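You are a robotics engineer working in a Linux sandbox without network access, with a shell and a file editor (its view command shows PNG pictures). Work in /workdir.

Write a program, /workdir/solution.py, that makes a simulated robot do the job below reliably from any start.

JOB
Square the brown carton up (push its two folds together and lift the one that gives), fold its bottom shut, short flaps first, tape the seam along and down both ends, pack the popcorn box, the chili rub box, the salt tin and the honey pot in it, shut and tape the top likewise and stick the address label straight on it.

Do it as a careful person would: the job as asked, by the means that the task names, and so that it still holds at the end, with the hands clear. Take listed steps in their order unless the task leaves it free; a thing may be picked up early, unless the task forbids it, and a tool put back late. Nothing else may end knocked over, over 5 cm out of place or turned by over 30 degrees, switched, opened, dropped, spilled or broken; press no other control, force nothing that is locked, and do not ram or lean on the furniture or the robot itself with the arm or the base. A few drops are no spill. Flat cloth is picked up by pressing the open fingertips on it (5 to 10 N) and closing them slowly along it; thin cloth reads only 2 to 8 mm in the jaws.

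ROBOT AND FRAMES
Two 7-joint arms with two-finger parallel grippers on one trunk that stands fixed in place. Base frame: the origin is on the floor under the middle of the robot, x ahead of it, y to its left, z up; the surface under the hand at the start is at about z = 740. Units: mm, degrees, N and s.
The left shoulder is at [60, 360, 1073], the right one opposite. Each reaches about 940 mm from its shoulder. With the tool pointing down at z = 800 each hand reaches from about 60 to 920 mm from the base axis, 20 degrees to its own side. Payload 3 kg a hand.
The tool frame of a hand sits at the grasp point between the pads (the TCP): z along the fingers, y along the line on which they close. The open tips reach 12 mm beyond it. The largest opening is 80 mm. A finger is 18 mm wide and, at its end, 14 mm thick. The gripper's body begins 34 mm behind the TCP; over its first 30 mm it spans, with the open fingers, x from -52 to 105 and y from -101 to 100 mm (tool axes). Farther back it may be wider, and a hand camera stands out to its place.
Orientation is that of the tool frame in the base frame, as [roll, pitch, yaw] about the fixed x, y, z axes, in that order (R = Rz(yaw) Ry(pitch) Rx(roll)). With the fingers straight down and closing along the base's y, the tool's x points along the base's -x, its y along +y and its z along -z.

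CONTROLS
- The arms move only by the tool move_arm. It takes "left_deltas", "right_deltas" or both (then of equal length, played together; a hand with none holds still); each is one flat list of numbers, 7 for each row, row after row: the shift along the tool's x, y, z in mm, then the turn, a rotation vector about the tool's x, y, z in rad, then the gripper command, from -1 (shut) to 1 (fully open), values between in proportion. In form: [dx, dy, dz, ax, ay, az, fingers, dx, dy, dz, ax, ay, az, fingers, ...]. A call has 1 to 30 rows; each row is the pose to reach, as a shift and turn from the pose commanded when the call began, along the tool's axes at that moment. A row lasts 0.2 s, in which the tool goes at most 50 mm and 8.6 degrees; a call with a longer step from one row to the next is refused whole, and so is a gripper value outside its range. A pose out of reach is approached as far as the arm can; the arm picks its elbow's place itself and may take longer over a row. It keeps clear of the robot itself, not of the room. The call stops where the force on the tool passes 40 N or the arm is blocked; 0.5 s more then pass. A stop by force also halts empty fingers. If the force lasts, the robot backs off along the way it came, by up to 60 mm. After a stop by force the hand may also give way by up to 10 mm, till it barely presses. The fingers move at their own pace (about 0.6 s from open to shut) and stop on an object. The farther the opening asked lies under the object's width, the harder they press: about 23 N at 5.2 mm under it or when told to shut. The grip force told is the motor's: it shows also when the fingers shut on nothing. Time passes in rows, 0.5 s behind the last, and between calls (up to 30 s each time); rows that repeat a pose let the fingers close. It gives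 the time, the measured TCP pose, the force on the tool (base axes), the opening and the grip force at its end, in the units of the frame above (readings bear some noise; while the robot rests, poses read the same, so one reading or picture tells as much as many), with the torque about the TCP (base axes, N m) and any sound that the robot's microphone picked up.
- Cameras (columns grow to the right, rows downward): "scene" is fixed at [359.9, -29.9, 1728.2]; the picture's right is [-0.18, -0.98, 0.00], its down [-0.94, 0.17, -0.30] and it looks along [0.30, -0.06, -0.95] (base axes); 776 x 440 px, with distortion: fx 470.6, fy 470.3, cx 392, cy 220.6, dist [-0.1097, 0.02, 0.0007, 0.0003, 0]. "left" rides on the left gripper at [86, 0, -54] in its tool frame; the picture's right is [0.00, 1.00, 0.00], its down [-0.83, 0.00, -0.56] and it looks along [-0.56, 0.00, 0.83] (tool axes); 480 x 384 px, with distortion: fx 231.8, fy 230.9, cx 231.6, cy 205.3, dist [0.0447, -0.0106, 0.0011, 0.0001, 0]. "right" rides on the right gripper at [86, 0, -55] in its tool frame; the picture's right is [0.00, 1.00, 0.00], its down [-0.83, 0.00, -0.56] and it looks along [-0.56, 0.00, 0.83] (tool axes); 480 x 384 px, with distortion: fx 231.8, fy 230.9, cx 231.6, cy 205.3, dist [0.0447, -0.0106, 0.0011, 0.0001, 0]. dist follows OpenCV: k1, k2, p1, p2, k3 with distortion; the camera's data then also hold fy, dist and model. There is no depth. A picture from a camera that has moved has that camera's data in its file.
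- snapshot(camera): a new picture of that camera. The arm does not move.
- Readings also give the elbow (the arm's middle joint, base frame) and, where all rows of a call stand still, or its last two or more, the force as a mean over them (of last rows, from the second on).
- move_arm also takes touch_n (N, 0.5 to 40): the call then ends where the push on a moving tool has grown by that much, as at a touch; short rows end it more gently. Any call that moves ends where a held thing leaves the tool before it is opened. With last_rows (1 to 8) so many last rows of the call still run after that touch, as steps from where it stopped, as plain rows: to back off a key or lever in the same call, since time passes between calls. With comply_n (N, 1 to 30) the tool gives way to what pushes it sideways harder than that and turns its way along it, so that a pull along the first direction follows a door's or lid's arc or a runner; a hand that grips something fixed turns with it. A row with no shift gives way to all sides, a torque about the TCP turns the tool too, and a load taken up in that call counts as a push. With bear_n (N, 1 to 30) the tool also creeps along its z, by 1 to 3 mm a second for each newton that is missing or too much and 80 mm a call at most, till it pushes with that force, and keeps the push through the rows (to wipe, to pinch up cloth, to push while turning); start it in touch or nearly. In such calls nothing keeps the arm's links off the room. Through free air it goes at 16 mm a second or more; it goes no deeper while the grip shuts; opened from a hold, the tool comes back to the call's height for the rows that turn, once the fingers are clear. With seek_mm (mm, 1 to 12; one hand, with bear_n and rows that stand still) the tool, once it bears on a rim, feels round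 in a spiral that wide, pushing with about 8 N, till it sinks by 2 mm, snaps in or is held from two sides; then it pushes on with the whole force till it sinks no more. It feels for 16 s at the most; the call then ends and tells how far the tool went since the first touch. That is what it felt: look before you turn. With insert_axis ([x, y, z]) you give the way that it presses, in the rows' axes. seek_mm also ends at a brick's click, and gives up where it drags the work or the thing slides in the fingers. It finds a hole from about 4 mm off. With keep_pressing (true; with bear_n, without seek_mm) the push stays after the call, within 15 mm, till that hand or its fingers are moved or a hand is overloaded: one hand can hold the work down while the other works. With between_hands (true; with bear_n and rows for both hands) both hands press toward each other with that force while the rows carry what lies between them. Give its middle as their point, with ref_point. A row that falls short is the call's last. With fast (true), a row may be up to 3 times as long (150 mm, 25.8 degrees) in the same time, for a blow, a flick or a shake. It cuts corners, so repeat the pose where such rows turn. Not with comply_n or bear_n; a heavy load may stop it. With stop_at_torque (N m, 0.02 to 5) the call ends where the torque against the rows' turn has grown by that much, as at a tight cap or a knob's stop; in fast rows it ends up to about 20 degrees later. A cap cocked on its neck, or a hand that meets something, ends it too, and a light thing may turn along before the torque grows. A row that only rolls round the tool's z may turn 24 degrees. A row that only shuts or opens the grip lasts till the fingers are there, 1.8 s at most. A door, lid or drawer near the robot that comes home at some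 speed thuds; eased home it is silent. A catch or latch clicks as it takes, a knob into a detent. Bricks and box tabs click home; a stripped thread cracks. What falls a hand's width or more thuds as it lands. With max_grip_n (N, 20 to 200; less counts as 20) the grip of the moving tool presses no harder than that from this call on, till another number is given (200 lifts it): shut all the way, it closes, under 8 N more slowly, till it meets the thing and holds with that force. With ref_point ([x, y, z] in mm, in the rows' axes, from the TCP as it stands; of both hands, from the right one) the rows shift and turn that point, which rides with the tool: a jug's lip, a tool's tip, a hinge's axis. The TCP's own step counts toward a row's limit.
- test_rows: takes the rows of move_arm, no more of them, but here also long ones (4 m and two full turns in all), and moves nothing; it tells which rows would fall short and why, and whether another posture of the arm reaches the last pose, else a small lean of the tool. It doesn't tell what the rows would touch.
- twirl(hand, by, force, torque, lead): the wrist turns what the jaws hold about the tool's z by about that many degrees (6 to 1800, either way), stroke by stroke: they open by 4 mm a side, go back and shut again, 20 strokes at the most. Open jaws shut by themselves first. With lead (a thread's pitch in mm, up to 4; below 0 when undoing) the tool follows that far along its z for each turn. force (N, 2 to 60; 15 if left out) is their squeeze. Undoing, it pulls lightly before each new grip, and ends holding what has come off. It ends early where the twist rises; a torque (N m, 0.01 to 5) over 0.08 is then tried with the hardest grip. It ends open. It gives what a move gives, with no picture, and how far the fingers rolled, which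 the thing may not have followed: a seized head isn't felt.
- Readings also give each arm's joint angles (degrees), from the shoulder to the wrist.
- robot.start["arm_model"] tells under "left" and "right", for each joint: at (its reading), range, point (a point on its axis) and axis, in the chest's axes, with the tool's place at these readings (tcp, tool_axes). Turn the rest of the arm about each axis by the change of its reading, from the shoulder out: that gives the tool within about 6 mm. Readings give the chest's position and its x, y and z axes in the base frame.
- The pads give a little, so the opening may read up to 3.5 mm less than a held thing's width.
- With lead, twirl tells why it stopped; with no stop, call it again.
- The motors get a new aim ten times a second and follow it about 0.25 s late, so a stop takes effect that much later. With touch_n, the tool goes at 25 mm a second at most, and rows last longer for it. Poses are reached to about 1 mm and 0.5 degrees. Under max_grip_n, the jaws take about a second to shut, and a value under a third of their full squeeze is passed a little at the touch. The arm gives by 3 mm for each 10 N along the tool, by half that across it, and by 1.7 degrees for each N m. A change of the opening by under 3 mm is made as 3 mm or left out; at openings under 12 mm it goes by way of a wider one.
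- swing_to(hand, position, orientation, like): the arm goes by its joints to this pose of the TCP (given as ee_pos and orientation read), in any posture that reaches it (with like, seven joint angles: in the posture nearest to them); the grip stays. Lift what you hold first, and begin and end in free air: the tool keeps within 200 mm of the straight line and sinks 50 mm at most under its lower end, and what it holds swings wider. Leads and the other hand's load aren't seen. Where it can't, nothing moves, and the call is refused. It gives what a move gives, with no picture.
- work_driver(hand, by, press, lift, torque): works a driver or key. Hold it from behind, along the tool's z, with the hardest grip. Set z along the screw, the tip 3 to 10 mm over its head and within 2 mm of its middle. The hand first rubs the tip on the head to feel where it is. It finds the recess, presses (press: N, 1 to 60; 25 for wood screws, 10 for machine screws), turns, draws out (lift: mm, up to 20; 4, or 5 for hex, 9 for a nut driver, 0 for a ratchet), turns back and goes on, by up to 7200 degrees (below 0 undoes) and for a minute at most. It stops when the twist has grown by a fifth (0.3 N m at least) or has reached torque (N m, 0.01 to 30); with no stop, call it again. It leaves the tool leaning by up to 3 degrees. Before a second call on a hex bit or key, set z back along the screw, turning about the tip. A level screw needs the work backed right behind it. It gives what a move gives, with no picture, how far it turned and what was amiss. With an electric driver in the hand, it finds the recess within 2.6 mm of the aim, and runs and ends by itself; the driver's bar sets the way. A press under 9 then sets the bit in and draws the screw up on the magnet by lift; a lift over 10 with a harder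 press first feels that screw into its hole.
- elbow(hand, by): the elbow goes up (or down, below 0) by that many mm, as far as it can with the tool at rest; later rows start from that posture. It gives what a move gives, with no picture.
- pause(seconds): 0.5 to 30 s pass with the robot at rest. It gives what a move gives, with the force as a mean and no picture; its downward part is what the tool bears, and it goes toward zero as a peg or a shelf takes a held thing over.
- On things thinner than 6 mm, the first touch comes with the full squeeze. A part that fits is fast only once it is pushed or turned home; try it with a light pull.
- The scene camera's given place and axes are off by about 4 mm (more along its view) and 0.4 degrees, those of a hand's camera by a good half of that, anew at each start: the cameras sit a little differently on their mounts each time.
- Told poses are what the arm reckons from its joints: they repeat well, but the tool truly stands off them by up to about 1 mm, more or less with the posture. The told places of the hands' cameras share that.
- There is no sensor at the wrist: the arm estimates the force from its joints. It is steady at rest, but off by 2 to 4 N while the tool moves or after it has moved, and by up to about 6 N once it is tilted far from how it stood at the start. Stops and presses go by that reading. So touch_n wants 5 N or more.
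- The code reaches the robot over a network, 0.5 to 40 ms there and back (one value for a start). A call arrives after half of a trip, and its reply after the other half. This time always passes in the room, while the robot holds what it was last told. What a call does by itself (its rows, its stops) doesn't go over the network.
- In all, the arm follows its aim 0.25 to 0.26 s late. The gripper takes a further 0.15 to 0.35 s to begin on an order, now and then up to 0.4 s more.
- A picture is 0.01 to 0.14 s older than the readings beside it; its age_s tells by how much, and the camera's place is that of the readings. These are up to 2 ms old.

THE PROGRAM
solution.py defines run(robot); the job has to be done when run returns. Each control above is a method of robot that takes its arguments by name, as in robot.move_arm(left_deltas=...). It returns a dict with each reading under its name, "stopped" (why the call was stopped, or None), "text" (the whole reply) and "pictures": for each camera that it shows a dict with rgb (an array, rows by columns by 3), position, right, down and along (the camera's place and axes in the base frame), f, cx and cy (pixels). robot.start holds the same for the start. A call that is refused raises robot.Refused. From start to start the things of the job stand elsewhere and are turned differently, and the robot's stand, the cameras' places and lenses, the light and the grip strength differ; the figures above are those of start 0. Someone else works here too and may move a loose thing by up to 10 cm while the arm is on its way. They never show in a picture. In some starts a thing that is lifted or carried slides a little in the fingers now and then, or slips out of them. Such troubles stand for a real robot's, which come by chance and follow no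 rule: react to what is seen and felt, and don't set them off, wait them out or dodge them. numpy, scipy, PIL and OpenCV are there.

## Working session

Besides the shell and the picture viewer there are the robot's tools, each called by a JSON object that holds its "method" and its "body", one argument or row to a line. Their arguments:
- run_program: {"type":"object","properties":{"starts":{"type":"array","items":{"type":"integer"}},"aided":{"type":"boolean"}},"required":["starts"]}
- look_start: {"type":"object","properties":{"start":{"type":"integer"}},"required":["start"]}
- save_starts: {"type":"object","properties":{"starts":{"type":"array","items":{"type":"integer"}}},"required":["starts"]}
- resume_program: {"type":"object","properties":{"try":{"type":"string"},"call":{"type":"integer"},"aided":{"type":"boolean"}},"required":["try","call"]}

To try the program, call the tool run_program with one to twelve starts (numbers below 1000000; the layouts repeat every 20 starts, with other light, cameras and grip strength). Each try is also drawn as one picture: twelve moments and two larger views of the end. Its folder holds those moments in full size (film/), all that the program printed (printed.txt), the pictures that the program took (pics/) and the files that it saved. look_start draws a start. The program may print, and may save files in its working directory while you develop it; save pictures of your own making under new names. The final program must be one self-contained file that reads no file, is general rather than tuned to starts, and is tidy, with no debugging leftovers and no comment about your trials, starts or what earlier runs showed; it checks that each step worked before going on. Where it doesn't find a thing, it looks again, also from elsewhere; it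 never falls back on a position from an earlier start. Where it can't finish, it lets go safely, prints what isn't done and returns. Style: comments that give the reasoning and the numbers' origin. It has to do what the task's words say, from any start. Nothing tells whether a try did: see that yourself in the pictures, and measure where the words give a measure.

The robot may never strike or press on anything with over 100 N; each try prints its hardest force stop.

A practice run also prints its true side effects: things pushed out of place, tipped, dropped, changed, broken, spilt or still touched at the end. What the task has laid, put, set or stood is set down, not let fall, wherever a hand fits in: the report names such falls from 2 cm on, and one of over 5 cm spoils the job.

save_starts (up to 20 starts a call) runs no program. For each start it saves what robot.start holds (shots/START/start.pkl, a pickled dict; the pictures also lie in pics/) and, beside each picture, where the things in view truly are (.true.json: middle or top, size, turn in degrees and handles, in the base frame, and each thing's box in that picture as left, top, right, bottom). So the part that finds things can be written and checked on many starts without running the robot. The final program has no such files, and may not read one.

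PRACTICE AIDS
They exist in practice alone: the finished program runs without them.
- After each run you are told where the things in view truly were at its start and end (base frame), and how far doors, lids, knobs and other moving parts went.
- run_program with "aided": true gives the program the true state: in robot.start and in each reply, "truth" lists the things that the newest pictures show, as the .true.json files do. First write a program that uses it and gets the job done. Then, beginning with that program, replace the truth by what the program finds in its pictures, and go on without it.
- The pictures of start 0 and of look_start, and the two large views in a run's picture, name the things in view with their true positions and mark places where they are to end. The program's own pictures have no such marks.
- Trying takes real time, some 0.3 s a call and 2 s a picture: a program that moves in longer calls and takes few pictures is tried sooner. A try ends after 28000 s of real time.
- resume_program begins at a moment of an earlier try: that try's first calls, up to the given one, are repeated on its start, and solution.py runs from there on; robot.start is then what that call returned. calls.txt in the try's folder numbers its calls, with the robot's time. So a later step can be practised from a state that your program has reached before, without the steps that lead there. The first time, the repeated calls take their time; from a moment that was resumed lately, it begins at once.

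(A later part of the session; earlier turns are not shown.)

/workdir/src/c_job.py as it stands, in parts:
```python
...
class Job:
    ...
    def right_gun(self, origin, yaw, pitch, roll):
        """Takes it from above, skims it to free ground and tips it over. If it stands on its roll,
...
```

{"method": "run_program", "body": {
  "starts": [121,122,123,125,126,128,129,124],
  "aided": true
}}

```text
start 121: the program ran to its end; ended at 977 s after 457 calls; force stops 0; side effects: none; picture: runs/086_start121/film.png
truly, at the start (base frame, mm): brown carton middle [680.0, -177.0, 742.0], turned -110.0 degrees; popcorn box middle [706.0, 23.0, 771.0], turned -94.0 degrees; brown carton inside top [636.0, -161.0, 818.0], turned -110.0 degrees; chili rub box middle [714.0, 129.0, 768.0], turned -94.0 degrees; salt tin middle [802.0, 19.0, 772.0], turned -94.0 degrees; honey pot middle [809.0, 119.0, 775.0], turned -94.0 degrees; address label middle [532.0, 60.0, 815.0], turned -76.0 degrees; brown carton back bottom flap middle [543.0, -287.0, 751.0], turned to 0.0 degrees (shut 90.0, open 0.0); brown carton right bottom flap middle [534.0, -321.0, 744.0], turned to -0.0 degrees (shut 90.0, open 0.0); brown carton back wall middle [628.0, -318.0, 751.0], turned to 178.0 degrees (shut 90.0, open 0.0); brown carton right wall middle [616.0, -351.0, 744.0], turned to 2.0 degrees (shut 90.0, open 0.0); label feeder middle [557.0, 66.0, 777.0], turned -76.0 degrees; brown carton front bottom flap middle [594.0, -146.0, 742.0], turned to 0.0 degrees (shut 90.0, open 0.0); brown carton back top flap middle [714.0, -349.0, 751.0], turned to 0.0 degrees (shut 90.0, open 0.0); brown carton right top flap middle [699.0, -381.0, 744.0], turned to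 -0.0 degrees (shut 90.0, open 0.0); gift board middle [758.0, 73.0, 746.0], turned -94.0 degrees
truly, at the end (base frame, mm): brown carton middle [588.0, -132.0, 869.0], turned -168.0 degrees; salt tin middle [802.0, 19.0, 772.0], turned -94.0 degrees; honey pot middle [809.0, 119.0, 775.0], turned -94.0 degrees; brown carton front bottom flap middle [594.0, -163.0, 945.0], turned to 53.3 degrees (shut 90.0, open 0.0); red tape gun middle [532.0, -459.0, 827.0], turned -175.0 degrees; brown carton right bottom flap middle [531.0, -223.0, 918.0], turned to 89.8 degrees (shut 90.0, open 0.0); brown carton left bottom flap middle [675.0, -193.0, 916.0], turned to 92.5 degrees (shut 90.0, open 0.0); brown carton back bottom flap middle [612.0, -253.0, 945.0], turned to 53.3 degrees (shut 90.0, open 0.0); brown carton back wall middle [618.0, -283.0, 869.0], turned to 90.3 degrees (shut 90.0, open 0.0); brown carton right wall middle [493.0, -230.0, 869.0], turned to 89.7 degrees (shut 90.0, open 0.0); brown carton left wall middle [712.0, -185.0, 869.0], turned to 89.7 degrees (shut 90.0, open 0.0); brown carton front top flap middle [588.0, -133.0, 778.0], turned to 1.3 degrees (shut 90.0, open 0.0); gift board middle [758.0, 73.0, 746.0], turned -94.0 degrees; brown carton back top flap middle [617.0, -279.0, 778.0], turned to 6.3 degrees (shut 90.0, open 0.0); brown carton right top flap middle [494.0, -230.0, 781.0], turned to 0.9 degrees (shut 90.0, open 0.0); brown carton left top flap middle [712.0, -185.0, 781.0], turned to 0.3 degrees (shut 90.0, open 0.0)
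truly, parts that move: brown carton back bottom flap turns from 90 (shut) to 0 (open) degrees: 0 at the start, 0 to 90.3 on the way, 53.3 at the end; brown carton right bottom flap turns from 90 (shut) to 0 (open) degrees: -0 at the start, -0.5 to 148.3 on the way, 89.8 at the end; brown carton back wall turns from 90 (shut) to 0 (open) degrees: 178 at the start, 45 to 178 on the way, 90.3 at the end; brown carton right wall turns from 90 (shut) to 0 (open) degrees: 2 at the start, 2 to 135 on the way, 89.7 at the end; brown carton front bottom flap turns from 90 (shut) to 0 (open) degrees: 0 at the start, 0 to 90.3 on the way, 53.3 at the end; brown carton back top flap turns from 90 (shut) to 0 (open) degrees: 0 at the start, -1.4 to 18.8 on the way, 6.3 at the end; brown carton right top flap turns from 90 (shut) to 0 (open) degrees: -0 at the start, -1 to 0.9 on the way, 0.9 at the end; brown carton left bottom flap turns from 90 (shut) to 0 (open) degrees: 0 at the start, 0 to 153.6 on the way, 92.5 at the end
GIVE UP tape the bottom the tape gun is not to be seen

start 122: the program ran to its end; ended at 672 s after 329 calls; force stops 0; side effects: none; picture: runs/086_start122/film.png
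truly, at the start (base frame, mm): brown carton middle [612.0, -204.0, 742.0], turned -107.0 degrees; popcorn box middle [711.0, 32.0, 771.0], turned -91.0 degrees; brown carton inside top [567.0, -190.0, 818.0], turned -107.0 degrees; chili rub box middle [712.0, 138.0, 768.0], turned -91.0 degrees; salt tin middle [807.0, 34.0, 772.0], turned -91.0 degrees; honey pot middle [808.0, 134.0, 775.0], turned -91.0 degrees; address label middle [551.0, 49.0, 815.0], turned -92.0 degrees; brown carton back wall middle [568.0, -347.0, 751.0], turned to 178.0 degrees (shut 90.0, open 0.0); brown carton back bottom flap middle [481.0, -321.0, 751.0], turned to 0.0 degrees (shut 90.0, open 0.0); brown carton back top flap middle [655.0, -374.0, 751.0], turned to 0.0 degrees (shut 90.0, open 0.0); brown carton front bottom flap middle [524.0, -177.0, 742.0], turned to 0.0 degrees (shut 90.0, open 0.0); brown carton left wall middle [622.0, -170.0, 748.0], turned to 2.0 degrees (shut 90.0, open 0.0); label feeder middle [577.0, 48.0, 777.0], turned -92.0 degrees; brown carton front top flap middle [699.0, -231.0, 742.0], turned to 0.0 degrees (shut 90.0, open 0.0); brown carton left bottom flap middle [538.0, -145.0, 748.0], turned to 0.0 degrees (shut 90.0, open 0.0); brown carton left top flap middle [706.0, -196.0, 748.0], turned to 0.0 degrees (shut 90.0, open 0.0)
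truly, at the end (base frame, mm): brown carton middle [589.0, -133.0, 869.0], turned -170.0 degrees; popcorn box middle [711.0, 32.0, 771.0], turned -91.0 degrees; brown carton inside top [602.0, -209.0, 916.0], turned -170.0 degrees; chili rub box middle [712.0, 138.0, 768.0], turned -91.0 degrees; salt tin middle [807.0, 34.0, 772.0], turned -91.0 degrees; honey pot middle [808.0, 134.0, 775.0], turned -91.0 degrees; address label middle [551.0, 49.0, 815.0], turned -92.0 degrees; brown carton back bottom flap middle [609.0, -255.0, 945.0], turned to 53.3 degrees (shut 90.0, open 0.0); brown carton front bottom flap middle [594.0, -164.0, 945.0], turned to 53.3 degrees (shut 90.0, open 0.0); brown carton left bottom flap middle [674.0, -196.0, 920.0], turned to 87.7 degrees (shut 90.0, open 0.0); brown carton back wall middle [614.0, -285.0, 869.0], turned to 90.7 degrees (shut 90.0, open 0.0); brown carton left wall middle [711.0, -190.0, 869.0], turned to 89.3 degrees (shut 90.0, open 0.0); red tape gun middle [881.0, -305.0, 827.0], turned -178.0 degrees; label feeder middle [577.0, 48.0, 777.0], turned -92.0 degrees; brown carton right bottom flap middle [529.0, -223.0, 914.0], turned to 95.5 degrees (shut 90.0, open 0.0); brown carton back top flap middle [613.0, -281.0, 778.0], turned to 6.1 degrees (shut 90.0, open 0.0)
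truly, parts that move: brown carton back wall turns from 90 (shut) to 0 (open) degrees: 178 at the start, 45 to 178 on the way, 90.7 at the end; brown carton back bottom flap turns from 90 (shut) to 0 (open) degrees: 0 at the start, -0.3 to 90.3 on the way, 53.3 at the end; brown carton back top flap turns from 90 (shut) to 0 (open) degrees: 0 at the start, -2.5 to 18.7 on the way, 6.1 at the end; brown carton front bottom flap turns from 90 (shut) to 0 (open) degrees: 0 at the start, 0 to 90.3 on the way, 53.3 at the end; brown carton left wall turns from 90 (shut) to 0 (open) degrees: 2 at the start, 2 to 135 on the way, 89.3 at the end; brown carton front top flap turns from 90 (shut) to 0 (open) degrees: 0 at the start, 0 to 18.6 on the way, 5.3 at the end; brown carton left bottom flap turns from 90 (shut) to 0 (open) degrees: 0 at the start, 0 to 143.3 on the way, 87.7 at the end; brown carton left top flap turns from 90 (shut) to 0 (open) degrees: 0 at the start, 0 to 0.1 on the way, 0.1 at the end
GIVE UP tape the bottom the tape gun is not to be seen

start 123: the program ran to its end; ended at 658 s after 287 calls; force stops 0; side effects: none; picture: runs/086_start123/film.png
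truly, at the start (base frame, mm): brown carton middle [612.0, -211.0, 742.0], turned -81.0 degrees; popcorn box middle [699.0, 35.0, 771.0], turned -89.0 degrees; brown carton inside top [565.0, -218.0, 818.0], turned -81.0 degrees; chili rub box middle [698.0, 141.0, 768.0], turned -89.0 degrees; salt tin middle [795.0, 39.0, 772.0], turned -89.0 degrees; honey pot middle [794.0, 139.0, 775.0], turned -89.0 degrees; address label middle [520.0, 43.0, 815.0], turned -74.0 degrees; brown carton back bottom flap middle [546.0, -373.0, 751.0], turned to 0.0 degrees (shut 90.0, open 0.0); brown carton back wall middle [636.0, -358.0, 751.0], turned to 178.0 degrees (shut 90.0, open 0.0); brown carton front bottom flap middle [522.0, -226.0, 742.0], turned to 0.0 degrees (shut 90.0, open 0.0); brown carton left bottom flap middle [520.0, -190.0, 748.0], turned to 0.0 degrees (shut 90.0, open 0.0); brown carton left wall middle [606.0, -176.0, 748.0], turned to 2.0 degrees (shut 90.0, open 0.0); brown carton back top flap middle [726.0, -343.0, 751.0], turned to 0.0 degrees (shut 90.0, open 0.0); brown carton front top flap middle [702.0, -196.0, 742.0], turned to 0.0 degrees (shut 90.0, open 0.0); red tape gun middle [658.0, -568.0, 769.0], turned -20.0 degrees; brown carton left top flap middle [692.0, -162.0, 748.0], turned to 0.0 degrees (shut 90.0, open 0.0)
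truly, at the end (base frame, mm): brown carton middle [590.0, -137.0, 869.0], turned -170.0 degrees; popcorn box middle [699.0, 35.0, 771.0], turned -89.0 degrees; chili rub box middle [698.0, 141.0, 768.0], turned -89.0 degrees; salt tin middle [795.0, 39.0, 772.0], turned -89.0 degrees; honey pot middle [794.0, 139.0, 775.0], turned -89.0 degrees; address label middle [520.0, 43.0, 815.0], turned -74.0 degrees; brown carton front bottom flap middle [595.0, -168.0, 945.0], turned to 53.3 degrees (shut 90.0, open 0.0); red tape gun middle [531.0, -473.0, 827.0], turned -146.0 degrees; label feeder middle [545.0, 50.0, 777.0], turned -74.0 degrees; brown carton right bottom flap middle [529.0, -226.0, 916.0], turned to 93.2 degrees (shut 90.0, open 0.0); brown carton left bottom flap middle [674.0, -201.0, 919.0], turned to 88.2 degrees (shut 90.0, open 0.0); brown carton back bottom flap middle [608.0, -259.0, 945.0], turned to 53.3 degrees (shut 90.0, open 0.0); brown carton right wall middle [491.0, -232.0, 869.0], turned to 88.9 degrees (shut 90.0, open 0.0); brown carton back wall middle [613.0, -289.0, 869.0], turned to 91.1 degrees (shut 90.0, open 0.0); brown carton front top flap middle [590.0, -138.0, 778.0], turned to 1.6 degrees (shut 90.0, open 0.0); brown carton left wall middle [712.0, -195.0, 869.0], turned to 88.9 degrees (shut 90.0, open 0.0)
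truly, parts that move: brown carton back bottom flap turns from 90 (shut) to 0 (open) degrees: 0 at the start, 0 to 90.3 on the way, 53.3 at the end; brown carton back wall turns from 90 (shut) to 0 (open) degrees: 178 at the start, 45 to 178 on the way, 91.1 at the end; brown carton front bottom flap turns from 90 (shut) to 0 (open) degrees: 0 at the start, 0 to 90.3 on the way, 53.3 at the end; brown carton left bottom flap turns from 90 (shut) to 0 (open) degrees: 0 at the start, 0 to 145.6 on the way, 88.2 at the end; brown carton left wall turns from 90 (shut) to 0 (open) degrees: 2 at the start, 2 to 135 on the way, 88.9 at the end; brown carton back top flap turns from 90 (shut) to 0 (open) degrees: 0 at the start, -0.2 to 1.3 on the way, 0.4 at the end; brown carton front top flap turns from 90 (shut) to 0 (open) degrees: 0 at the start, 0 to 1.9 on the way, 1.6 at the end; brown carton left top flap turns from 90 (shut) to 0 (open) degrees: 0 at the start, 0 to 0 on the way, 0 at the end
GIVE UP tape the bottom the tape gun is not to be seen

start 125: the program ran to its end; ended at 1044 s after 526 calls; force stops 0; side effects: none; picture: runs/086_start125/film.png
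truly, at the start (base frame, mm): brown carton middle [680.0, -177.0, 742.0], turned -126.0 degrees; popcorn box middle [701.0, 49.0, 771.0], turned -104.0 degrees; brown carton inside top [642.0, -150.0, 818.0], turned -126.0 degrees; chili rub box middle [727.0, 152.0, 768.0], turned -104.0 degrees; salt tin middle [795.0, 28.0, 772.0], turned -104.0 degrees; honey pot middle [819.0, 125.0, 775.0], turned -104.0 degrees; address label middle [513.0, 32.0, 815.0], turned -76.0 degrees; brown carton back bottom flap middle [518.0, -245.0, 751.0], turned to 0.0 degrees (shut 90.0, open 0.0); brown carton right bottom flap middle [501.0, -275.0, 744.0], turned to -0.0 degrees (shut 90.0, open 0.0); brown carton back wall middle [592.0, -298.0, 751.0], turned to 178.0 degrees (shut 90.0, open 0.0); brown carton right wall middle [571.0, -327.0, 744.0], turned to 2.0 degrees (shut 90.0, open 0.0); label feeder middle [538.0, 38.0, 777.0], turned -76.0 degrees; brown carton back top flap middle [666.0, -352.0, 751.0], turned to 0.0 degrees (shut 90.0, open 0.0); brown carton right top flap middle [642.0, -378.0, 744.0], turned to -0.0 degrees (shut 90.0, open 0.0); brown carton front bottom flap middle [607.0, -123.0, 742.0], turned to 0.0 degrees (shut 90.0, open 0.0); brown carton left bottom flap middle [630.0, -97.0, 748.0], turned to 0.0 degrees (shut 90.0, open 0.0)
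truly, at the end (base frame, mm): brown carton middle [590.0, -132.0, 869.0], turned -170.0 degrees; popcorn box middle [701.0, 49.0, 771.0], turned -104.0 degrees; brown carton inside top [604.0, -207.0, 916.0], turned -170.0 degrees; chili rub box middle [727.0, 152.0, 768.0], turned -104.0 degrees; salt tin middle [795.0, 28.0, 772.0], turned -104.0 degrees; honey pot middle [819.0, 125.0, 775.0], turned -104.0 degrees; address label middle [513.0, 32.0, 815.0], turned -76.0 degrees; brown carton front bottom flap middle [597.0, -169.0, 922.0], turned to 90.4 degrees (shut 90.0, open 0.0); brown carton back bottom flap middle [610.0, -245.0, 922.0], turned to 90.2 degrees (shut 90.0, open 0.0); brown carton left bottom flap middle [676.0, -194.0, 917.0], turned to 90.9 degrees (shut 90.0, open 0.0); brown carton right bottom flap middle [531.0, -221.0, 917.0], turned to 90.9 degrees (shut 90.0, open 0.0); brown carton back wall middle [617.0, -283.0, 869.0], turned to 90.5 degrees (shut 90.0, open 0.0); brown carton left wall middle [713.0, -187.0, 869.0], turned to 89.5 degrees (shut 90.0, open 0.0); brown carton right wall middle [493.0, -227.0, 869.0], turned to 89.5 degrees (shut 90.0, open 0.0); brown carton front top flap middle [591.0, -136.0, 778.0], turned to 6.8 degrees (shut 90.0, open 0.0)
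truly, parts that move: brown carton back bottom flap turns from 90 (shut) to 0 (open) degrees: 0 at the start, 0 to 90.4 on the way, 90.2 at the end; brown carton right bottom flap turns from 90 (shut) to 0 (open) degrees: -0 at the start, -0.9 to 150.5 on the way, 90.9 at the end; brown carton back wall turns from 90 (shut) to 0 (open) degrees: 178 at the start, 45 to 178 on the way, 90.5 at the end; brown carton right wall turns from 90 (shut) to 0 (open) degrees: 2 at the start, 2 to 135 on the way, 89.5 at the end; brown carton back top flap turns from 90 (shut) to 0 (open) degrees: 0 at the start, -1 to 18.7 on the way, 5.6 at the end; brown carton right top flap turns from 90 (shut) to 0 (open) degrees: -0 at the start, -0.8 to 0.6 on the way, 0.5 at the end; brown carton front bottom flap turns from 90 (shut) to 0 (open) degrees: 0 at the start, 0 to 90.4 on the way, 90.4 at the end; brown carton left bottom flap turns from 90 (shut) to 0 (open) degrees: 0 at the start, 0 to 148.5 on the way, 90.9 at the end
ok False

start 126: the program ran to its end; ended at 1153 s after 546 calls; force stops 0; side effects: none; picture: runs/086_start126/film.png
truly, at the start (base frame, mm): brown carton middle [645.0, -200.0, 742.0], turned -74.0 degrees; popcorn box middle [686.0, 33.0, 771.0], turned -101.0 degrees; brown carton inside top [600.0, -213.0, 818.0], turned -74.0 degrees; chili rub box middle [706.0, 137.0, 768.0], turned -101.0 degrees; salt tin middle [781.0, 18.0, 772.0], turned -101.0 degrees; honey pot middle [800.0, 116.0, 775.0], turned -101.0 degrees; address label middle [513.0, 78.0, 815.0], turned -90.0 degrees; brown carton back bottom flap middle [598.0, -369.0, 751.0], turned to 0.0 degrees (shut 90.0, open 0.0); brown carton right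 bottom flap middle [612.0, -402.0, 744.0], turned to -0.0 degrees (shut 90.0, open 0.0); brown carton back wall middle [686.0, -344.0, 751.0], turned to 178.0 degrees (shut 90.0, open 0.0); brown carton right wall middle [696.0, -378.0, 744.0], turned to 2.0 degrees (shut 90.0, open 0.0); brown carton front bottom flap middle [557.0, -225.0, 742.0], turned to 0.0 degrees (shut 90.0, open 0.0); label feeder middle [539.0, 78.0, 777.0], turned -90.0 degrees; brown carton left bottom flap middle [551.0, -190.0, 748.0], turned to 0.0 degrees (shut 90.0, open 0.0); brown carton back top flap middle [774.0, -319.0, 751.0], turned to 0.0 degrees (shut 90.0, open 0.0); brown carton left wall middle [636.0, -166.0, 748.0], turned to 2.0 degrees (shut 90.0, open 0.0)
truly, at the end (base frame, mm): brown carton middle [588.0, -137.0, 795.0], turned 10.0 degrees; salt tin middle [611.0, -252.0, 803.0], turned -155.0 degrees; address label middle [513.0, 78.0, 815.0], turned -90.0 degrees; red tape gun middle [536.0, -464.0, 827.0], turned 178.0 degrees; brown carton front top flap middle [593.0, -162.0, 877.0], turned to 41.3 degrees (shut 90.0, open 0.0); label feeder middle [539.0, 78.0, 777.0], turned -90.0 degrees; brown carton back top flap middle [613.0, -263.0, 877.0], turned to 41.4 degrees (shut 90.0, open 0.0); brown carton left top flap middle [530.0, -226.0, 844.0], turned to 90.8 degrees (shut 90.0, open 0.0); brown carton right top flap middle [676.0, -200.0, 843.0], turned to 91.4 degrees (shut 90.0, open 0.0); brown carton back wall middle [618.0, -288.0, 795.0], turned to 90.9 degrees (shut 90.0, open 0.0); gift board middle [743.0, 76.0, 746.0], turned -101.0 degrees; brown carton left wall middle [493.0, -233.0, 795.0], turned to 89.1 degrees (shut 90.0, open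 0.0); brown carton right wall middle [713.0, -193.0, 795.0], turned to 89.1 degrees (shut 90.0, open 0.0)
truly, parts that move: brown carton back bottom flap turns from 90 (shut) to 0 (open) degrees: 0 at the start, 0 to 90.3 on the way, 90 at the end; brown carton right bottom flap turns from 90 (shut) to 0 (open) degrees: -0 at the start, -0.4 to 157.1 on the way, 89.7 at the end; brown carton back wall turns from 90 (shut) to 0 (open) degrees: 178 at the start, 45 to 178 on the way, 90.9 at the end; brown carton right wall turns from 90 (shut) to 0 (open) degrees: 2 at the start, 2 to 135 on the way, 89.1 at the end; brown carton front bottom flap turns from 90 (shut) to 0 (open) degrees: 0 at the start, 0 to 90.4 on the way, 90 at the end; brown carton left bottom flap turns from 90 (shut) to 0 (open) degrees: 0 at the start, 0 to 144.8 on the way, 89.7 at the end; brown carton back top flap turns from 90 (shut) to 0 (open) degrees: 0 at the start, -122.1 to 90.4 on the way, 41.4 at the end; brown carton left wall turns from 90 (shut) to 0 (open) degrees: 2 at the start, 2 to 135 on the way, 89.1 at the end
GIVE UP tape the top the tape gun is not to be seen

start 128: the program ran to its end; ended at 843 s after 405 calls; force stops 0; side effects: none; picture: runs/086_start128/film.png
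truly, at the start (base frame, mm): brown carton middle [569.0, -193.0, 742.0], turned -75.0 degrees; popcorn box middle [695.0, 52.0, 771.0], turned -89.0 degrees; brown carton inside top [524.0, -205.0, 818.0], turned -75.0 degrees; chili rub box middle [694.0, 158.0, 768.0], turned -89.0 degrees; salt tin middle [791.0, 56.0, 772.0], turned -89.0 degrees; honey pot middle [790.0, 156.0, 775.0], turned -89.0 degrees; address label middle [526.0, 79.0, 815.0], turned -107.0 degrees; brown carton back wall middle [609.0, -337.0, 751.0], turned to 178.0 degrees (shut 90.0, open 0.0); brown carton back bottom flap middle [521.0, -362.0, 751.0], turned to 0.0 degrees (shut 90.0, open 0.0); brown carton right bottom flap middle [534.0, -394.0, 744.0], turned to -0.0 degrees (shut 90.0, open 0.0); brown carton right wall middle [619.0, -371.0, 744.0], turned to 2.0 degrees (shut 90.0, open 0.0); brown carton back top flap middle [697.0, -313.0, 751.0], turned to 0.0 degrees (shut 90.0, open 0.0); brown carton right top flap middle [703.0, -348.0, 744.0], turned to -0.0 degrees (shut 90.0, open 0.0); label feeder middle [551.0, 71.0, 777.0], turned -107.0 degrees; brown carton front bottom flap middle [481.0, -217.0, 742.0], turned to 0.0 degrees (shut 90.0, open 0.0); brown carton left bottom flap middle [476.0, -182.0, 748.0], turned to 0.0 degrees (shut 90.0, open 0.0)
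truly, at the end (base frame, mm): brown carton middle [587.0, -140.0, 795.0], turned 10.0 degrees; salt tin middle [611.0, -258.0, 803.0], turned -146.0 degrees; address label middle [526.0, 79.0, 815.0], turned -107.0 degrees; brown carton back top flap middle [611.0, -266.0, 877.0], turned to 41.7 degrees (shut 90.0, open 0.0); red tape gun middle [776.0, -310.0, 806.0], turned -170.0 degrees; brown carton front top flap middle [591.0, -165.0, 877.0], turned to 41.4 degrees (shut 90.0, open 0.0); brown carton right top flap middle [674.0, -203.0, 844.0], turned to 90.6 degrees (shut 90.0, open 0.0); label feeder middle [551.0, 71.0, 777.0], turned -107.0 degrees; brown carton back wall middle [615.0, -291.0, 795.0], turned to 90.6 degrees (shut 90.0, open 0.0); carton leaflet middle [984.0, -301.0, 873.0], turned -76.0 degrees; brown carton right wall middle [711.0, -196.0, 795.0], turned to 89.4 degrees (shut 90.0, open 0.0); brown carton left top flap middle [528.0, -228.0, 843.0], turned to 91.7 degrees (shut 90.0, open 0.0); gift board middle [743.0, 105.0, 746.0], turned -89.0 degrees; brown carton left wall middle [491.0, -236.0, 795.0], turned to 89.4 degrees (shut 90.0, open 0.0)
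truly, parts that move: brown carton back wall turns from 90 (shut) to 0 (open) degrees: 178 at the start, 45 to 178 on the way, 90.6 at the end; brown carton back bottom flap turns from 90 (shut) to 0 (open) degrees: 0 at the start, -0.2 to 90.6 on the way, 90 at the end; brown carton right bottom flap turns from 90 (shut) to 0 (open) degrees: -0 at the start, -0.7 to 157 on the way, 90 at the end; brown carton right wall turns from 90 (shut) to 0 (open) degrees: 2 at the start, 2 to 135 on the way, 89.4 at the end; brown carton back top flap turns from 90 (shut) to 0 (open) degrees: 0 at the start, -121.3 to 90.3 on the way, 41.7 at the end; brown carton right top flap turns from 90 (shut) to 0 (open) degrees: -0 at the start, -0 to 149.5 on the way, 90.6 at the end; brown carton front bottom flap turns from 90 (shut) to 0 (open) degrees: 0 at the start, 0 to 90.6 on the way, 90 at the end; brown carton left bottom flap turns from 90 (shut) to 0 (open) degrees: 0 at the start, 0 to 142 on the way, 89.7 at the end
GIVE UP tape the top the tape gun is not to be seen

start 129: the program ran to its end; ended at 414 s after 201 calls; force stops 0; side effects: none; picture: runs/086_start129/film.png
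truly, at the start (base frame, mm): brown carton middle [604.0, -187.0, 742.0], turned -97.0 degrees; popcorn box middle [711.0, 8.0, 771.0], turned -92.0 degrees; brown carton inside top [557.0, -182.0, 818.0], turned -97.0 degrees; chili rub box middle [716.0, 114.0, 768.0], turned -92.0 degrees; salt tin middle [807.0, 7.0, 772.0], turned -92.0 degrees; honey pot middle [811.0, 107.0, 775.0], turned -92.0 degrees; address label middle [519.0, 20.0, 815.0], turned -70.0 degrees; label feeder middle [544.0, 29.0, 777.0], turned -70.0 degrees; gift board middle [761.0, 59.0, 746.0], turned -92.0 degrees; brown carton back wall middle [586.0, -336.0, 751.0], turned to 178.0 degrees (shut 90.0, open 0.0); brown carton back top flap middle [677.0, -347.0, 751.0], turned to 0.0 degrees (shut 90.0, open 0.0); brown carton right wall middle [582.0, -371.0, 744.0], turned to 2.0 degrees (shut 90.0, open 0.0); brown carton back bottom flap middle [496.0, -326.0, 751.0], turned to 0.0 degrees (shut 90.0, open 0.0); brown carton right top flap middle [669.0, -381.0, 744.0], turned to -0.0 degrees (shut 90.0, open 0.0); brown carton left wall middle [608.0, -153.0, 748.0], turned to 2.0 degrees (shut 90.0, open 0.0); brown carton front top flap middle [695.0, -198.0, 742.0], turned to 0.0 degrees (shut 90.0, open 0.0)
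truly, at the end (base frame, mm): brown carton middle [590.0, -140.0, 869.0], turned -170.0 degrees; popcorn box middle [711.0, 9.0, 771.0], turned -92.0 degrees; chili rub box middle [715.0, 114.0, 768.0], turned -92.0 degrees; salt tin middle [807.0, 8.0, 772.0], turned -92.0 degrees; honey pot middle [811.0, 108.0, 775.0], turned -92.0 degrees; address label middle [519.0, 20.0, 815.0], turned -70.0 degrees; brown carton back bottom flap middle [610.0, -262.0, 945.0], turned to 53.3 degrees (shut 90.0, open 0.0); brown carton left bottom flap middle [675.0, -202.0, 920.0], turned to 88.0 degrees (shut 90.0, open 0.0); brown carton front bottom flap middle [596.0, -170.0, 945.0], turned to 53.3 degrees (shut 90.0, open 0.0); brown carton back wall middle [615.0, -292.0, 869.0], turned to 91.1 degrees (shut 90.0, open 0.0); brown carton left wall middle [713.0, -196.0, 869.0], turned to 88.9 degrees (shut 90.0, open 0.0); label feeder middle [544.0, 29.0, 777.0], turned -70.0 degrees; brown carton right bottom flap middle [530.0, -230.0, 916.0], turned to 94.0 degrees (shut 90.0, open 0.0); carton leaflet middle [984.0, -312.0, 873.0], turned -91.0 degrees; brown carton back top flap middle [615.0, -291.0, 778.0], turned to 0.9 degrees (shut 90.0, open 0.0); red tape gun middle [800.0, -206.0, 769.0], turned -106.0 degrees
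truly, parts that move: brown carton back wall turns from 90 (shut) to 0 (open) degrees: 178 at the start, 45 to 178 on the way, 91.1 at the end; brown carton back top flap turns from 90 (shut) to 0 (open) degrees: 0 at the start, 0 to 1.9 on the way, 0.9 at the end; brown carton right wall turns from 90 (shut) to 0 (open) degrees: 2 at the start, 2 to 135 on the way, 88.9 at the end; brown carton back bottom flap turns from 90 (shut) to 0 (open) degrees: 0 at the start, -0.1 to 90.3 on the way, 53.3 at the end; brown carton right top flap turns from 90 (shut) to 0 (open) degrees: -0 at the start, -0 to -0 on the way, -0 at the end; brown carton left wall turns from 90 (shut) to 0 (open) degrees: 2 at the start, 2 to 135 on the way, 88.9 at the end; brown carton front top flap turns from 90 (shut) to 0 (open) degrees: 0 at the start, 0 to 1.1 on the way, 1 at the end; brown carton right bottom flap turns from 90 (shut) to 0 (open) degrees: -0 at the start, -0.7 to 155.1 on the way, 94 at the end
GIVE UP tape the bottom the tape gun is not to be seen

start 124: the program ran to its end; ended at 389 s after 191 calls; force stops 0; side effects: none; picture: runs/086_start124/film.png
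truly, at the start (base frame, mm): brown carton middle [614.0, -172.0, 742.0], turned -104.0 degrees; popcorn box middle [706.0, 43.0, 771.0], turned -97.0 degrees; brown carton inside top [568.0, -160.0, 818.0], turned -104.0 degrees; chili rub box middle [718.0, 148.0, 768.0], turned -97.0 degrees; salt tin middle [801.0, 35.0, 772.0], turned -97.0 degrees; honey pot middle [813.0, 134.0, 775.0], turned -97.0 degrees; address label middle [522.0, 71.0, 815.0], turned -88.0 degrees; brown carton back bottom flap middle [488.0, -294.0, 751.0], turned to 0.0 degrees (shut 90.0, open 0.0); label feeder middle [548.0, 72.0, 777.0], turned -88.0 degrees; brown carton front bottom flap middle [525.0, -149.0, 742.0], turned to 0.0 degrees (shut 90.0, open 0.0); brown carton right bottom flap middle [483.0, -329.0, 744.0], turned to -0.0 degrees (shut 90.0, open 0.0); brown carton left bottom flap middle [538.0, -116.0, 748.0], turned to 0.0 degrees (shut 90.0, open 0.0); brown carton back wall middle [576.0, -317.0, 751.0], turned to 178.0 degrees (shut 90.0, open 0.0); brown carton right wall middle [568.0, -351.0, 744.0], turned to 2.0 degrees (shut 90.0, open 0.0); brown carton left wall middle [622.0, -138.0, 748.0], turned to 2.0 degrees (shut 90.0, open 0.0); gift board middle [760.0, 90.0, 746.0], turned -97.0 degrees
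truly, at the end (base frame, mm): brown carton middle [555.0, -344.0, 872.0], turned 108.0 degrees; popcorn box middle [706.0, 43.0, 771.0], turned -97.0 degrees; brown carton inside top [480.0, -367.0, 916.0], turned 108.0 degrees; chili rub box middle [718.0, 148.0, 768.0], turned -97.0 degrees; salt tin middle [801.0, 35.0, 772.0], turned -97.0 degrees; honey pot middle [813.0, 134.0, 775.0], turned -97.0 degrees; address label middle [522.0, 71.0, 815.0], turned -88.0 degrees; brown carton front bottom flap middle [522.0, -352.0, 947.0], turned to 53.3 degrees (shut 90.0, open 0.0); brown carton right bottom flap middle [457.0, -298.0, 915.0], turned to 91.8 degrees (shut 90.0, open 0.0); brown carton back bottom flap middle [435.0, -383.0, 943.0], turned to 53.1 degrees (shut 90.0, open 0.0); brown carton left bottom flap middle [502.0, -438.0, 921.0], turned to 88.8 degrees (shut 90.0, open 0.0); brown carton right wall middle [447.0, -263.0, 865.0], turned to 90.8 degrees (shut 90.0, open 0.0); brown carton back wall middle [410.0, -394.0, 865.0], turned to 89.2 degrees (shut 90.0, open 0.0); brown carton left wall middle [517.0, -475.0, 873.0], turned to 90.8 degrees (shut 90.0, open 0.0); label feeder middle [548.0, 72.0, 777.0], turned -88.0 degrees
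truly, parts that move: brown carton back bottom flap turns from 90 (shut) to 0 (open) degrees: 0 at the start, -0.3 to 90.3 on the way, 53.1 at the end; brown carton front bottom flap turns from 90 (shut) to 0 (open) degrees: 0 at the start, 0 to 90.3 on the way, 53.3 at the end; brown carton right bottom flap turns from 90 (shut) to 0 (open) degrees: -0 at the start, -0.3 to 151.9 on the way, 91.8 at the end; brown carton left bottom flap turns from 90 (shut) to 0 (open) degrees: 0 at the start, 0 to 147.1 on the way, 88.8 at the end; brown carton back wall turns from 90 (shut) to 0 (open) degrees: 178 at the start, 45 to 178 on the way, 89.2 at the end; brown carton right wall turns from 90 (shut) to 0 (open) degrees: 2 at the start, 2 to 135 on the way, 90.8 at the end; brown carton left wall turns from 90 (shut) to 0 (open) degrees: 2 at the start, 2 to 135 on the way, 90.8 at the end; brown carton right top flap turns from 90 (shut) to 0 (open) degrees: -0 at the start, -0 to -0 on the way, -0 at the end
GIVE UP tape the bottom the carton is not to be seen
```

```bash
cd /workdir; cat > lg9.sh <<'E'
for d in runs/$1_start*; do echo "== $d"; grep -E "^drop|fallen|right_gun.*STOP|EXC|LET GO [A-Z][a-z]*[(O]|slide_box" $d/log.txt | grep -v imitated | sed -E 's/right hand out of reach, approached as far as the arm can//; s/^ +(\. )?//; s/\.[0-9]+//g; s/ L \(.*//' | awk '{k=$0; sub(/^[^ ]* [^ ]* /,"",k); sub(/.*TRUE/,"",k); sub(/\[.*/,"",k); if($0~/fallen/){ if(k==last && $0~/None TRUE/ && pn) next; pn=($0~/None TRUE/); last=k}; if($0~/slide_box/){if(ps) next; ps=1} else ps=0; print}' | cut -c1-125; done
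E
bash lg9.sh 086
```

```text
== runs/086_start121
drop 0 True
[129] d16 fallen ((573,-410,792),(-129,-21,-91)) TRUE ((573,-409,791),(-129,-21,-90)) [0, 0, 0, 0]
[137] d17 fallen ((573,-411,790),(-129,-21,-90)) TRUE ((573,-409,791),(-129,-21,-90)) [0, 0, 0, 0]
[138] slide_box:1164
[160] d19 fallen ((573,-411,792),(-129,-21,-91)) TRUE ((573,-409,791),(-129,-21,-90)) [0, 0, 0, 0]
[168] d20 fallen ((572,-411,792),(-128,-21,-90)) TRUE ((573,-409,791),(-129,-21,-90)) [0, 0, 0, 0]
[186] d21 fallen ((589,-554,769),(-30,0,-0)) TRUE ((587,-552,769),(-30,0,0)) [0, 0, 0, 0]
[194] d22 fallen ((588,-554,771),(-29,1,-0)) TRUE ((587,-552,769),(-30,0,0)) [0, 0, 0, 0]
[209] slide_box:1164
drop 1 True
[257] d30 fallen ((662,-370,792),(-169,-21,-90)) TRUE ((664,-369,791),(-169,-21,-90)) [0, 0, 0, 0]
[265] d31 fallen ((662,-371,792),(-168,-21,-91)) TRUE ((664,-369,791),(-169,-21,-90)) [0, 0, 0, 0]
[266] slide_box:1164
[288] d33 fallen ((663,-369,792),(-168,-21,-90)) TRUE ((664,-369,791),(-169,-21,-90)) [0, 0, 0, 0]
[296] d34 fallen ((663,-370,793),(-169,-21,-91)) TRUE ((664,-369,791),(-169,-21,-90)) [0, 0, 0, 0]
[302] right_gun:872 STOP row 8 (right hand): changed by as much as was asked  
[314] d35 fallen ((600,-559,769),(-27,0,-0)) TRUE ((600,-558,769),(-27,0,0)) [0, 0, 0, 0]
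[322] d36 fallen ((600,-559,770),(-27,1,-0)) TRUE ((600,-558,769),(-27,0,0)) [0, 0, 0, 0]
[337] slide_box:1164
drop 1 True
[385] d44 fallen ((529,-458,855),(-173,33,-92)) TRUE ((544,-457,868),(-175,48,-90)) [0, 0, 0, 0]
[393] d45 fallen None TRUE ((544,-457,868),(-175,48,-90)) [0, 0, 0, 0]
[401] d46 fallen ((523,-460,857),(-174,35,-89)) TRUE ((544,-457,868),(-175,48,-90)) [0, 0, 0, 0]
[409] d47 fallen None TRUE ((544,-457,868),(-175,48,-90)) [0, 0, 0, 0]
[417] d48 fallen ((523,-458,858),(-173,33,-88)) TRUE ((544,-457,868),(-175,48,-90)) [0, 0, 0, 0]
[425] d49 fallen None TRUE ((544,-457,868),(-175,48,-90)) [0, 0, 0, 0]
[433] d50 fallen ((525,-462,857),(-166,36,-91)) TRUE ((544,-457,868),(-175,48,-90)) [0, 0, 0, 0]
[441] d51 fallen None TRUE ((544,-457,868),(-175,48,-90)) [0, 0, 0, 0]
[449] d52 fallen ((538,-460,858),(-177,33,-89)) TRUE ((544,-457,868),(-175,48,-90)) [0, 0, 0, 0]
[457] d53 fallen None TRUE ((544,-457,868),(-175,48,-90)) [0, 0, 0, 0]
== runs/086_start122
drop 1 True
[129] d16 fallen ((716,-392,790),(-174,-21,-90)) TRUE ((717,-390,791),(-174,-21,-90)) [0, 0, 0, 0]
[137] d17 fallen ((716,-392,790),(-174,-21,-90)) TRUE ((717,-390,791),(-174,-21,-90)) [0, 0, 0, 0]
[138] slide_box:1164
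[160] d19 fallen ((717,-391,790),(-174,-21,-90)) TRUE ((717,-390,791),(-174,-21,-90)) [0, 0, 0, 0]
[168] d20 fallen ((716,-392,791),(-174,-21,-90)) TRUE ((717,-390,791),(-174,-21,-90)) [0, 0, 0, 0]
[186] d21 fallen ((591,-555,767),(-25,0,-1)) TRUE ((590,-553,769),(-25,0,0)) [0, 0, 0, 0]
[194] d22 fallen ((591,-554,766),(-25,0,-0)) TRUE ((590,-553,769),(-25,0,0)) [0, 0, 0, 0]
[209] slide_box:1164
drop 2 True
[257] d30 fallen ((889,-304,852),(-176,36,-92)) TRUE ((893,-304,868),(-178,48,-90)) [0, 0, 0, 0]
[265] d31 fallen None TRUE ((893,-304,868),(-178,48,-90)) [0, 0, 0, 0]
[273] d32 fallen ((896,-302,852),(-165,19,-91)) TRUE ((893,-304,868),(-178,48,-90)) [0, 0, 0, 0]
[281] d33 fallen None TRUE ((893,-304,868),(-178,48,-90)) [0, 0, 0, 0]
[289] d34 fallen ((883,-303,847),(-176,37,-93)) TRUE ((893,-304,868),(-178,48,-90)) [0, 0, 0, 0]
[297] d35 fallen None TRUE ((893,-304,868),(-178,48,-90)) [0, 0, 0, 0]
[305] d36 fallen ((891,-304,854),(-165,28,-91)) TRUE ((893,-304,868),(-178,48,-90)) [0, 0, 0, 0]
[313] d37 fallen None TRUE ((893,-304,868),(-178,48,-90)) [0, 0, 0, 0]
[321] d38 fallen ((900,-305,857),(-177,36,-92)) TRUE ((893,-304,868),(-178,48,-90)) [0, 0, 0, 0]
[329] d39 fallen None TRUE ((893,-304,868),(-178,48,-90)) [0, 0, 0, 0]
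== runs/086_start123
drop 2 True
[130] d16 fallen ((892,-269,851),(-140,24,-90)) TRUE ((895,-267,849),(-140,25,-90)) [0, 0, 0, 0]
[138] d17 fallen ((892,-269,852),(-139,25,-90)) TRUE ((895,-267,849),(-140,25,-90)) [0, 0, 0, 0]
[144] right_gun:872 STOP row 8 (right hand): changed by as much as was asked  
[156] d18 fallen ((597,-532,770),(-36,0,0)) TRUE ((597,-531,769),(-36,0,0)) [0, 0, 0, 0]
[164] d19 fallen ((597,-533,771),(-36,1,-0)) TRUE ((597,-531,769),(-36,0,0)) [0, 0, 0, 0]
drop 0 True
[215] d26 fallen ((519,-478,857),(-147,28,-88)) TRUE ((541,-465,868),(-146,48,-90)) [0, 0, 0, 0]
[223] d27 fallen None TRUE ((541,-465,868),(-146,48,-90)) [0, 0, 0, 0]
[231] d28 fallen ((530,-473,854),(-144,33,-91)) TRUE ((541,-465,868),(-146,48,-90)) [0, 0, 0, 0]
[239] d29 fallen None TRUE ((541,-465,868),(-146,48,-90)) [0, 0, 0, 0]
[247] d30 fallen ((520,-481,858),(-146,33,-91)) TRUE ((541,-465,868),(-146,48,-90)) [0, 0, 0, 0]
[255] d31 fallen None TRUE ((541,-465,868),(-146,48,-90)) [0, 0, 0, 0]
[263] d32 fallen ((522,-480,859),(-141,32,-90)) TRUE ((541,-465,868),(-146,48,-90)) [0, 0, 0, 0]
[271] d33 fallen None TRUE ((541,-465,868),(-146,48,-90)) [0, 0, 0, 0]
[279] d34 fallen ((524,-479,854),(-146,33,-91)) TRUE ((541,-465,868),(-146,48,-90)) [0, 0, 0, 0]
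[287] d35 fallen None TRUE ((541,-465,868),(-146,48,-90)) [0, 0, 0, 0]
== runs/086_start124
drop 2 True
[129] d16 fallen ((802,-125,767),(-107,-0,-1)) TRUE None [0, 0, 0, 0]
[137] d17 fallen ((803,-123,766),(-107,0,-1)) TRUE None [0, 0, 0, 0]
[144] right_gun:872 STOP row 8 (right hand): changed by as much as was asked  
[156] d18 fallen ((689,-586,772),(-34,1,-0)) TRUE ((691,-584,769),(-35,0,0)) [0, 0, 0, 0]
[164] d19 fallen ((689,-586,772),(-34,1,-0)) TRUE ((691,-584,769),(-35,0,0)) [0, 0, 0, 0]
== runs/086_start125
drop 1 True
[129] d16 fallen ((685,-479,793),(-182,-21,-90)) TRUE ((684,-476,791),(178,-21,-90)) [0, 0, 0, 0]
[137] d17 fallen ((685,-479,792),(177,-21,-91)) TRUE ((684,-476,791),(178,-21,-90)) [0, 0, 0, 0]
[143] right_gun:872 STOP row 4 (right hand): changed by as much as was asked  
[155] d18 fallen ((610,-549,771),(-18,0,-1)) TRUE ((609,-547,769),(-18,0,0)) [0, 0, 0, 0]
[163] d19 fallen ((610,-549,770),(-18,0,-1)) TRUE ((609,-547,769),(-18,0,0)) [0, 0, 0, 0]
drop 1 True
[213] d26 fallen ((712,-348,851),(-170,24,-90)) TRUE ((711,-346,850),(-171,26,-90)) [0, 0, 0, 0]
[221] d27 fallen ((713,-348,851),(-170,24,-90)) TRUE ((711,-346,850),(-171,26,-90)) [0, 0, 0, 0]
[222] slide_box:1164
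[256] d30 fallen ((712,-349,850),(-170,24,-91)) TRUE ((711,-346,850),(-171,26,-90)) [0, 0, 0, 0]
[264] d31 fallen ((713,-348,850),(-170,25,-91)) TRUE ((711,-346,850),(-171,26,-90)) [0, 0, 0, 0]
[270] right_gun:872 STOP row 8 (right hand): changed by as much as was asked  
[282] d32 fallen ((595,-548,773),(-31,2,-1)) TRUE ((595,-544,769),(-31,0,0)) [0, 0, 0, 0]
[290] d33 fallen ((596,-548,772),(-31,1,-0)) TRUE ((595,-544,769),(-31,0,0)) [0, 0, 0, 0]
[306] slide_box:1164
drop 1 True
[355] d41 fallen ((664,-406,793),(-170,-21,-90)) TRUE ((664,-405,791),(-171,-21,-90)) [0, 0, 0, 0]
[363] d42 fallen ((665,-406,792),(-170,-21,-91)) TRUE ((664,-405,791),(-171,-21,-90)) [0, 0, 0, 0]
[369] right_gun:872 STOP row 8 (right hand): changed by as much as was asked  
[381] d43 fallen ((590,-564,772),(-24,1,-1)) TRUE ((590,-561,769),(-24,0,0)) [0, 0, 0, 0]
[389] d44 fallen ((590,-564,771),(-24,0,-0)) TRUE ((590,-561,769),(-24,0,0)) [0, 0, 0, 0]
drop back
LET GO Trouble('stopped in row 6 (right hand): the held thing left the tool; the commanded pose is now the measured one')
[439] d51 fallen ((568,-654,771),(-17,0,0)) TRUE ((566,-651,769),(-17,0,0)) [0, 0, 0, 0]
[447] d52 fallen ((567,-654,771),(-17,0,-1)) TRUE ((566,-651,769),(-17,0,0)) [0, 0, 0, 0]
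== runs/086_start126
LET GO Trouble('the fingers have met something at the popcorn box')
drop 1 False
[350] d44 fallen ((727,-370,793),(-169,-21,-91)) TRUE ((728,-370,791),(-170,-21,-90)) [0, 0, 0, 0]
[358] d45 fallen ((727,-370,792),(-169,-21,-91)) TRUE ((728,-370,791),(-170,-21,-90)) [0, 0, 0, 0]
[359] slide_box:1164
[380] d47 fallen ((727,-370,794),(-169,-21,-91)) TRUE ((728,-370,791),(-170,-21,-90)) [0, 0, 0, 0]
[388] d48 fallen ((728,-370,794),(-169,-21,-91)) TRUE ((728,-370,791),(-170,-21,-90)) [0, 0, 0, 0]
[394] right_gun:872 STOP row 8 (right hand): changed by as much as was asked  
[406] d49 fallen ((594,-555,770),(-24,-0,-0)) TRUE ((593,-555,769),(-24,0,0)) [0, 0, 0, 0]
[414] d50 fallen ((594,-554,770),(-24,0,-0)) TRUE ((593,-555,769),(-24,0,0)) [0, 0, 0, 0]
[429] slide_box:1164
drop 1 False
[474] d58 fallen ((524,-462,860),(-182,32,-90)) TRUE ((548,-464,868),(178,48,-90)) [0, 0, 0, 0]
[482] d59 fallen None TRUE ((548,-464,868),(178,48,-90)) [0, 0, 0, 0]
[490] d60 fallen ((527,-463,857),(-179,33,-89)) TRUE ((548,-464,868),(178,48,-90)) [0, 0, 0, 0]
[498] d61 fallen None TRUE ((548,-464,868),(178,48,-90)) [0, 0, 0, 0]
[506] d62 fallen ((530,-462,856),(-180,33,-89)) TRUE ((548,-464,868),(178,48,-90)) [0, 0, 0, 0]
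[514] d63 fallen None TRUE ((548,-464,868),(178,48,-90)) [0, 0, 0, 0]
[522] d64 fallen ((524,-462,856),(-178,33,-90)) TRUE ((548,-464,868),(178,48,-90)) [0, 0, 0, 0]
[530] d65 fallen None TRUE ((548,-464,868),(178,48,-90)) [0, 0, 0, 0]
[538] d66 fallen ((543,-465,857),(176,33,-89)) TRUE ((548,-464,868),(178,48,-90)) [0, 0, 0, 0]
[546] d67 fallen None TRUE ((548,-464,868),(178,48,-90)) [0, 0, 0, 0]
== runs/086_start128
drop 2 False
[333] d41 fallen ((817,-303,803),(-169,-10,-90)) TRUE ((813,-303,826),(-170,4,-90)) [0, 0, 0, 0]
[341] d42 fallen None TRUE ((813,-303,826),(-170,4,-90)) [0, 0, 0, 0]
[349] d43 fallen ((815,-293,800),(-164,-12,-92)) TRUE ((813,-303,826),(-170,4,-90)) [0, 0, 0, 0]
[357] d44 fallen None TRUE ((813,-303,826),(-170,4,-90)) [0, 0, 0, 0]
[365] d45 fallen ((815,-297,800),(-165,-14,-91)) TRUE ((813,-303,826),(-170,4,-90)) [0, 0, 0, 0]
[373] d46 fallen None TRUE ((813,-303,826),(-170,4,-90)) [0, 0, 0, 0]
[381] d47 fallen ((812,-288,800),(-158,-17,-91)) TRUE ((813,-303,826),(-170,4,-90)) [0, 0, 0, 0]
[389] d48 fallen None TRUE ((813,-303,826),(-170,4,-90)) [0, 0, 0, 0]
[397] d49 fallen ((818,-300,803),(-167,-11,-90)) TRUE ((813,-303,826),(-170,4,-90)) [0, 0, 0, 0]
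[405] d50 fallen None TRUE ((813,-303,826),(-170,4,-90)) [0, 0, 0, 0]
== runs/086_start129
drop 2 True
[129] d16 fallen ((793,-164,769),(-106,0,-0)) TRUE None [0, 0, 0, 0]
[137] d17 fallen None TRUE None [0, 0, 0, 0]
[145] d18 fallen ((794,-164,767),(-106,-0,-0)) TRUE None [0, 0, 0, 0]
[153] d19 fallen None TRUE None [0, 0, 0, 0]
[161] d20 fallen ((793,-164,768),(-106,0,-0)) TRUE None [0, 0, 0, 0]
[169] d21 fallen None TRUE None [0, 0, 0, 0]
[177] d22 fallen ((793,-164,770),(-106,1,-0)) TRUE None [0, 0, 0, 0]
[185] d23 fallen None TRUE None [0, 0, 0, 0]
[193] d24 fallen ((801,-150,772),(-103,0,0)) TRUE None [0, 0, 0, 0]
[201] d25 fallen None TRUE None [0, 0, 0, 0]
```

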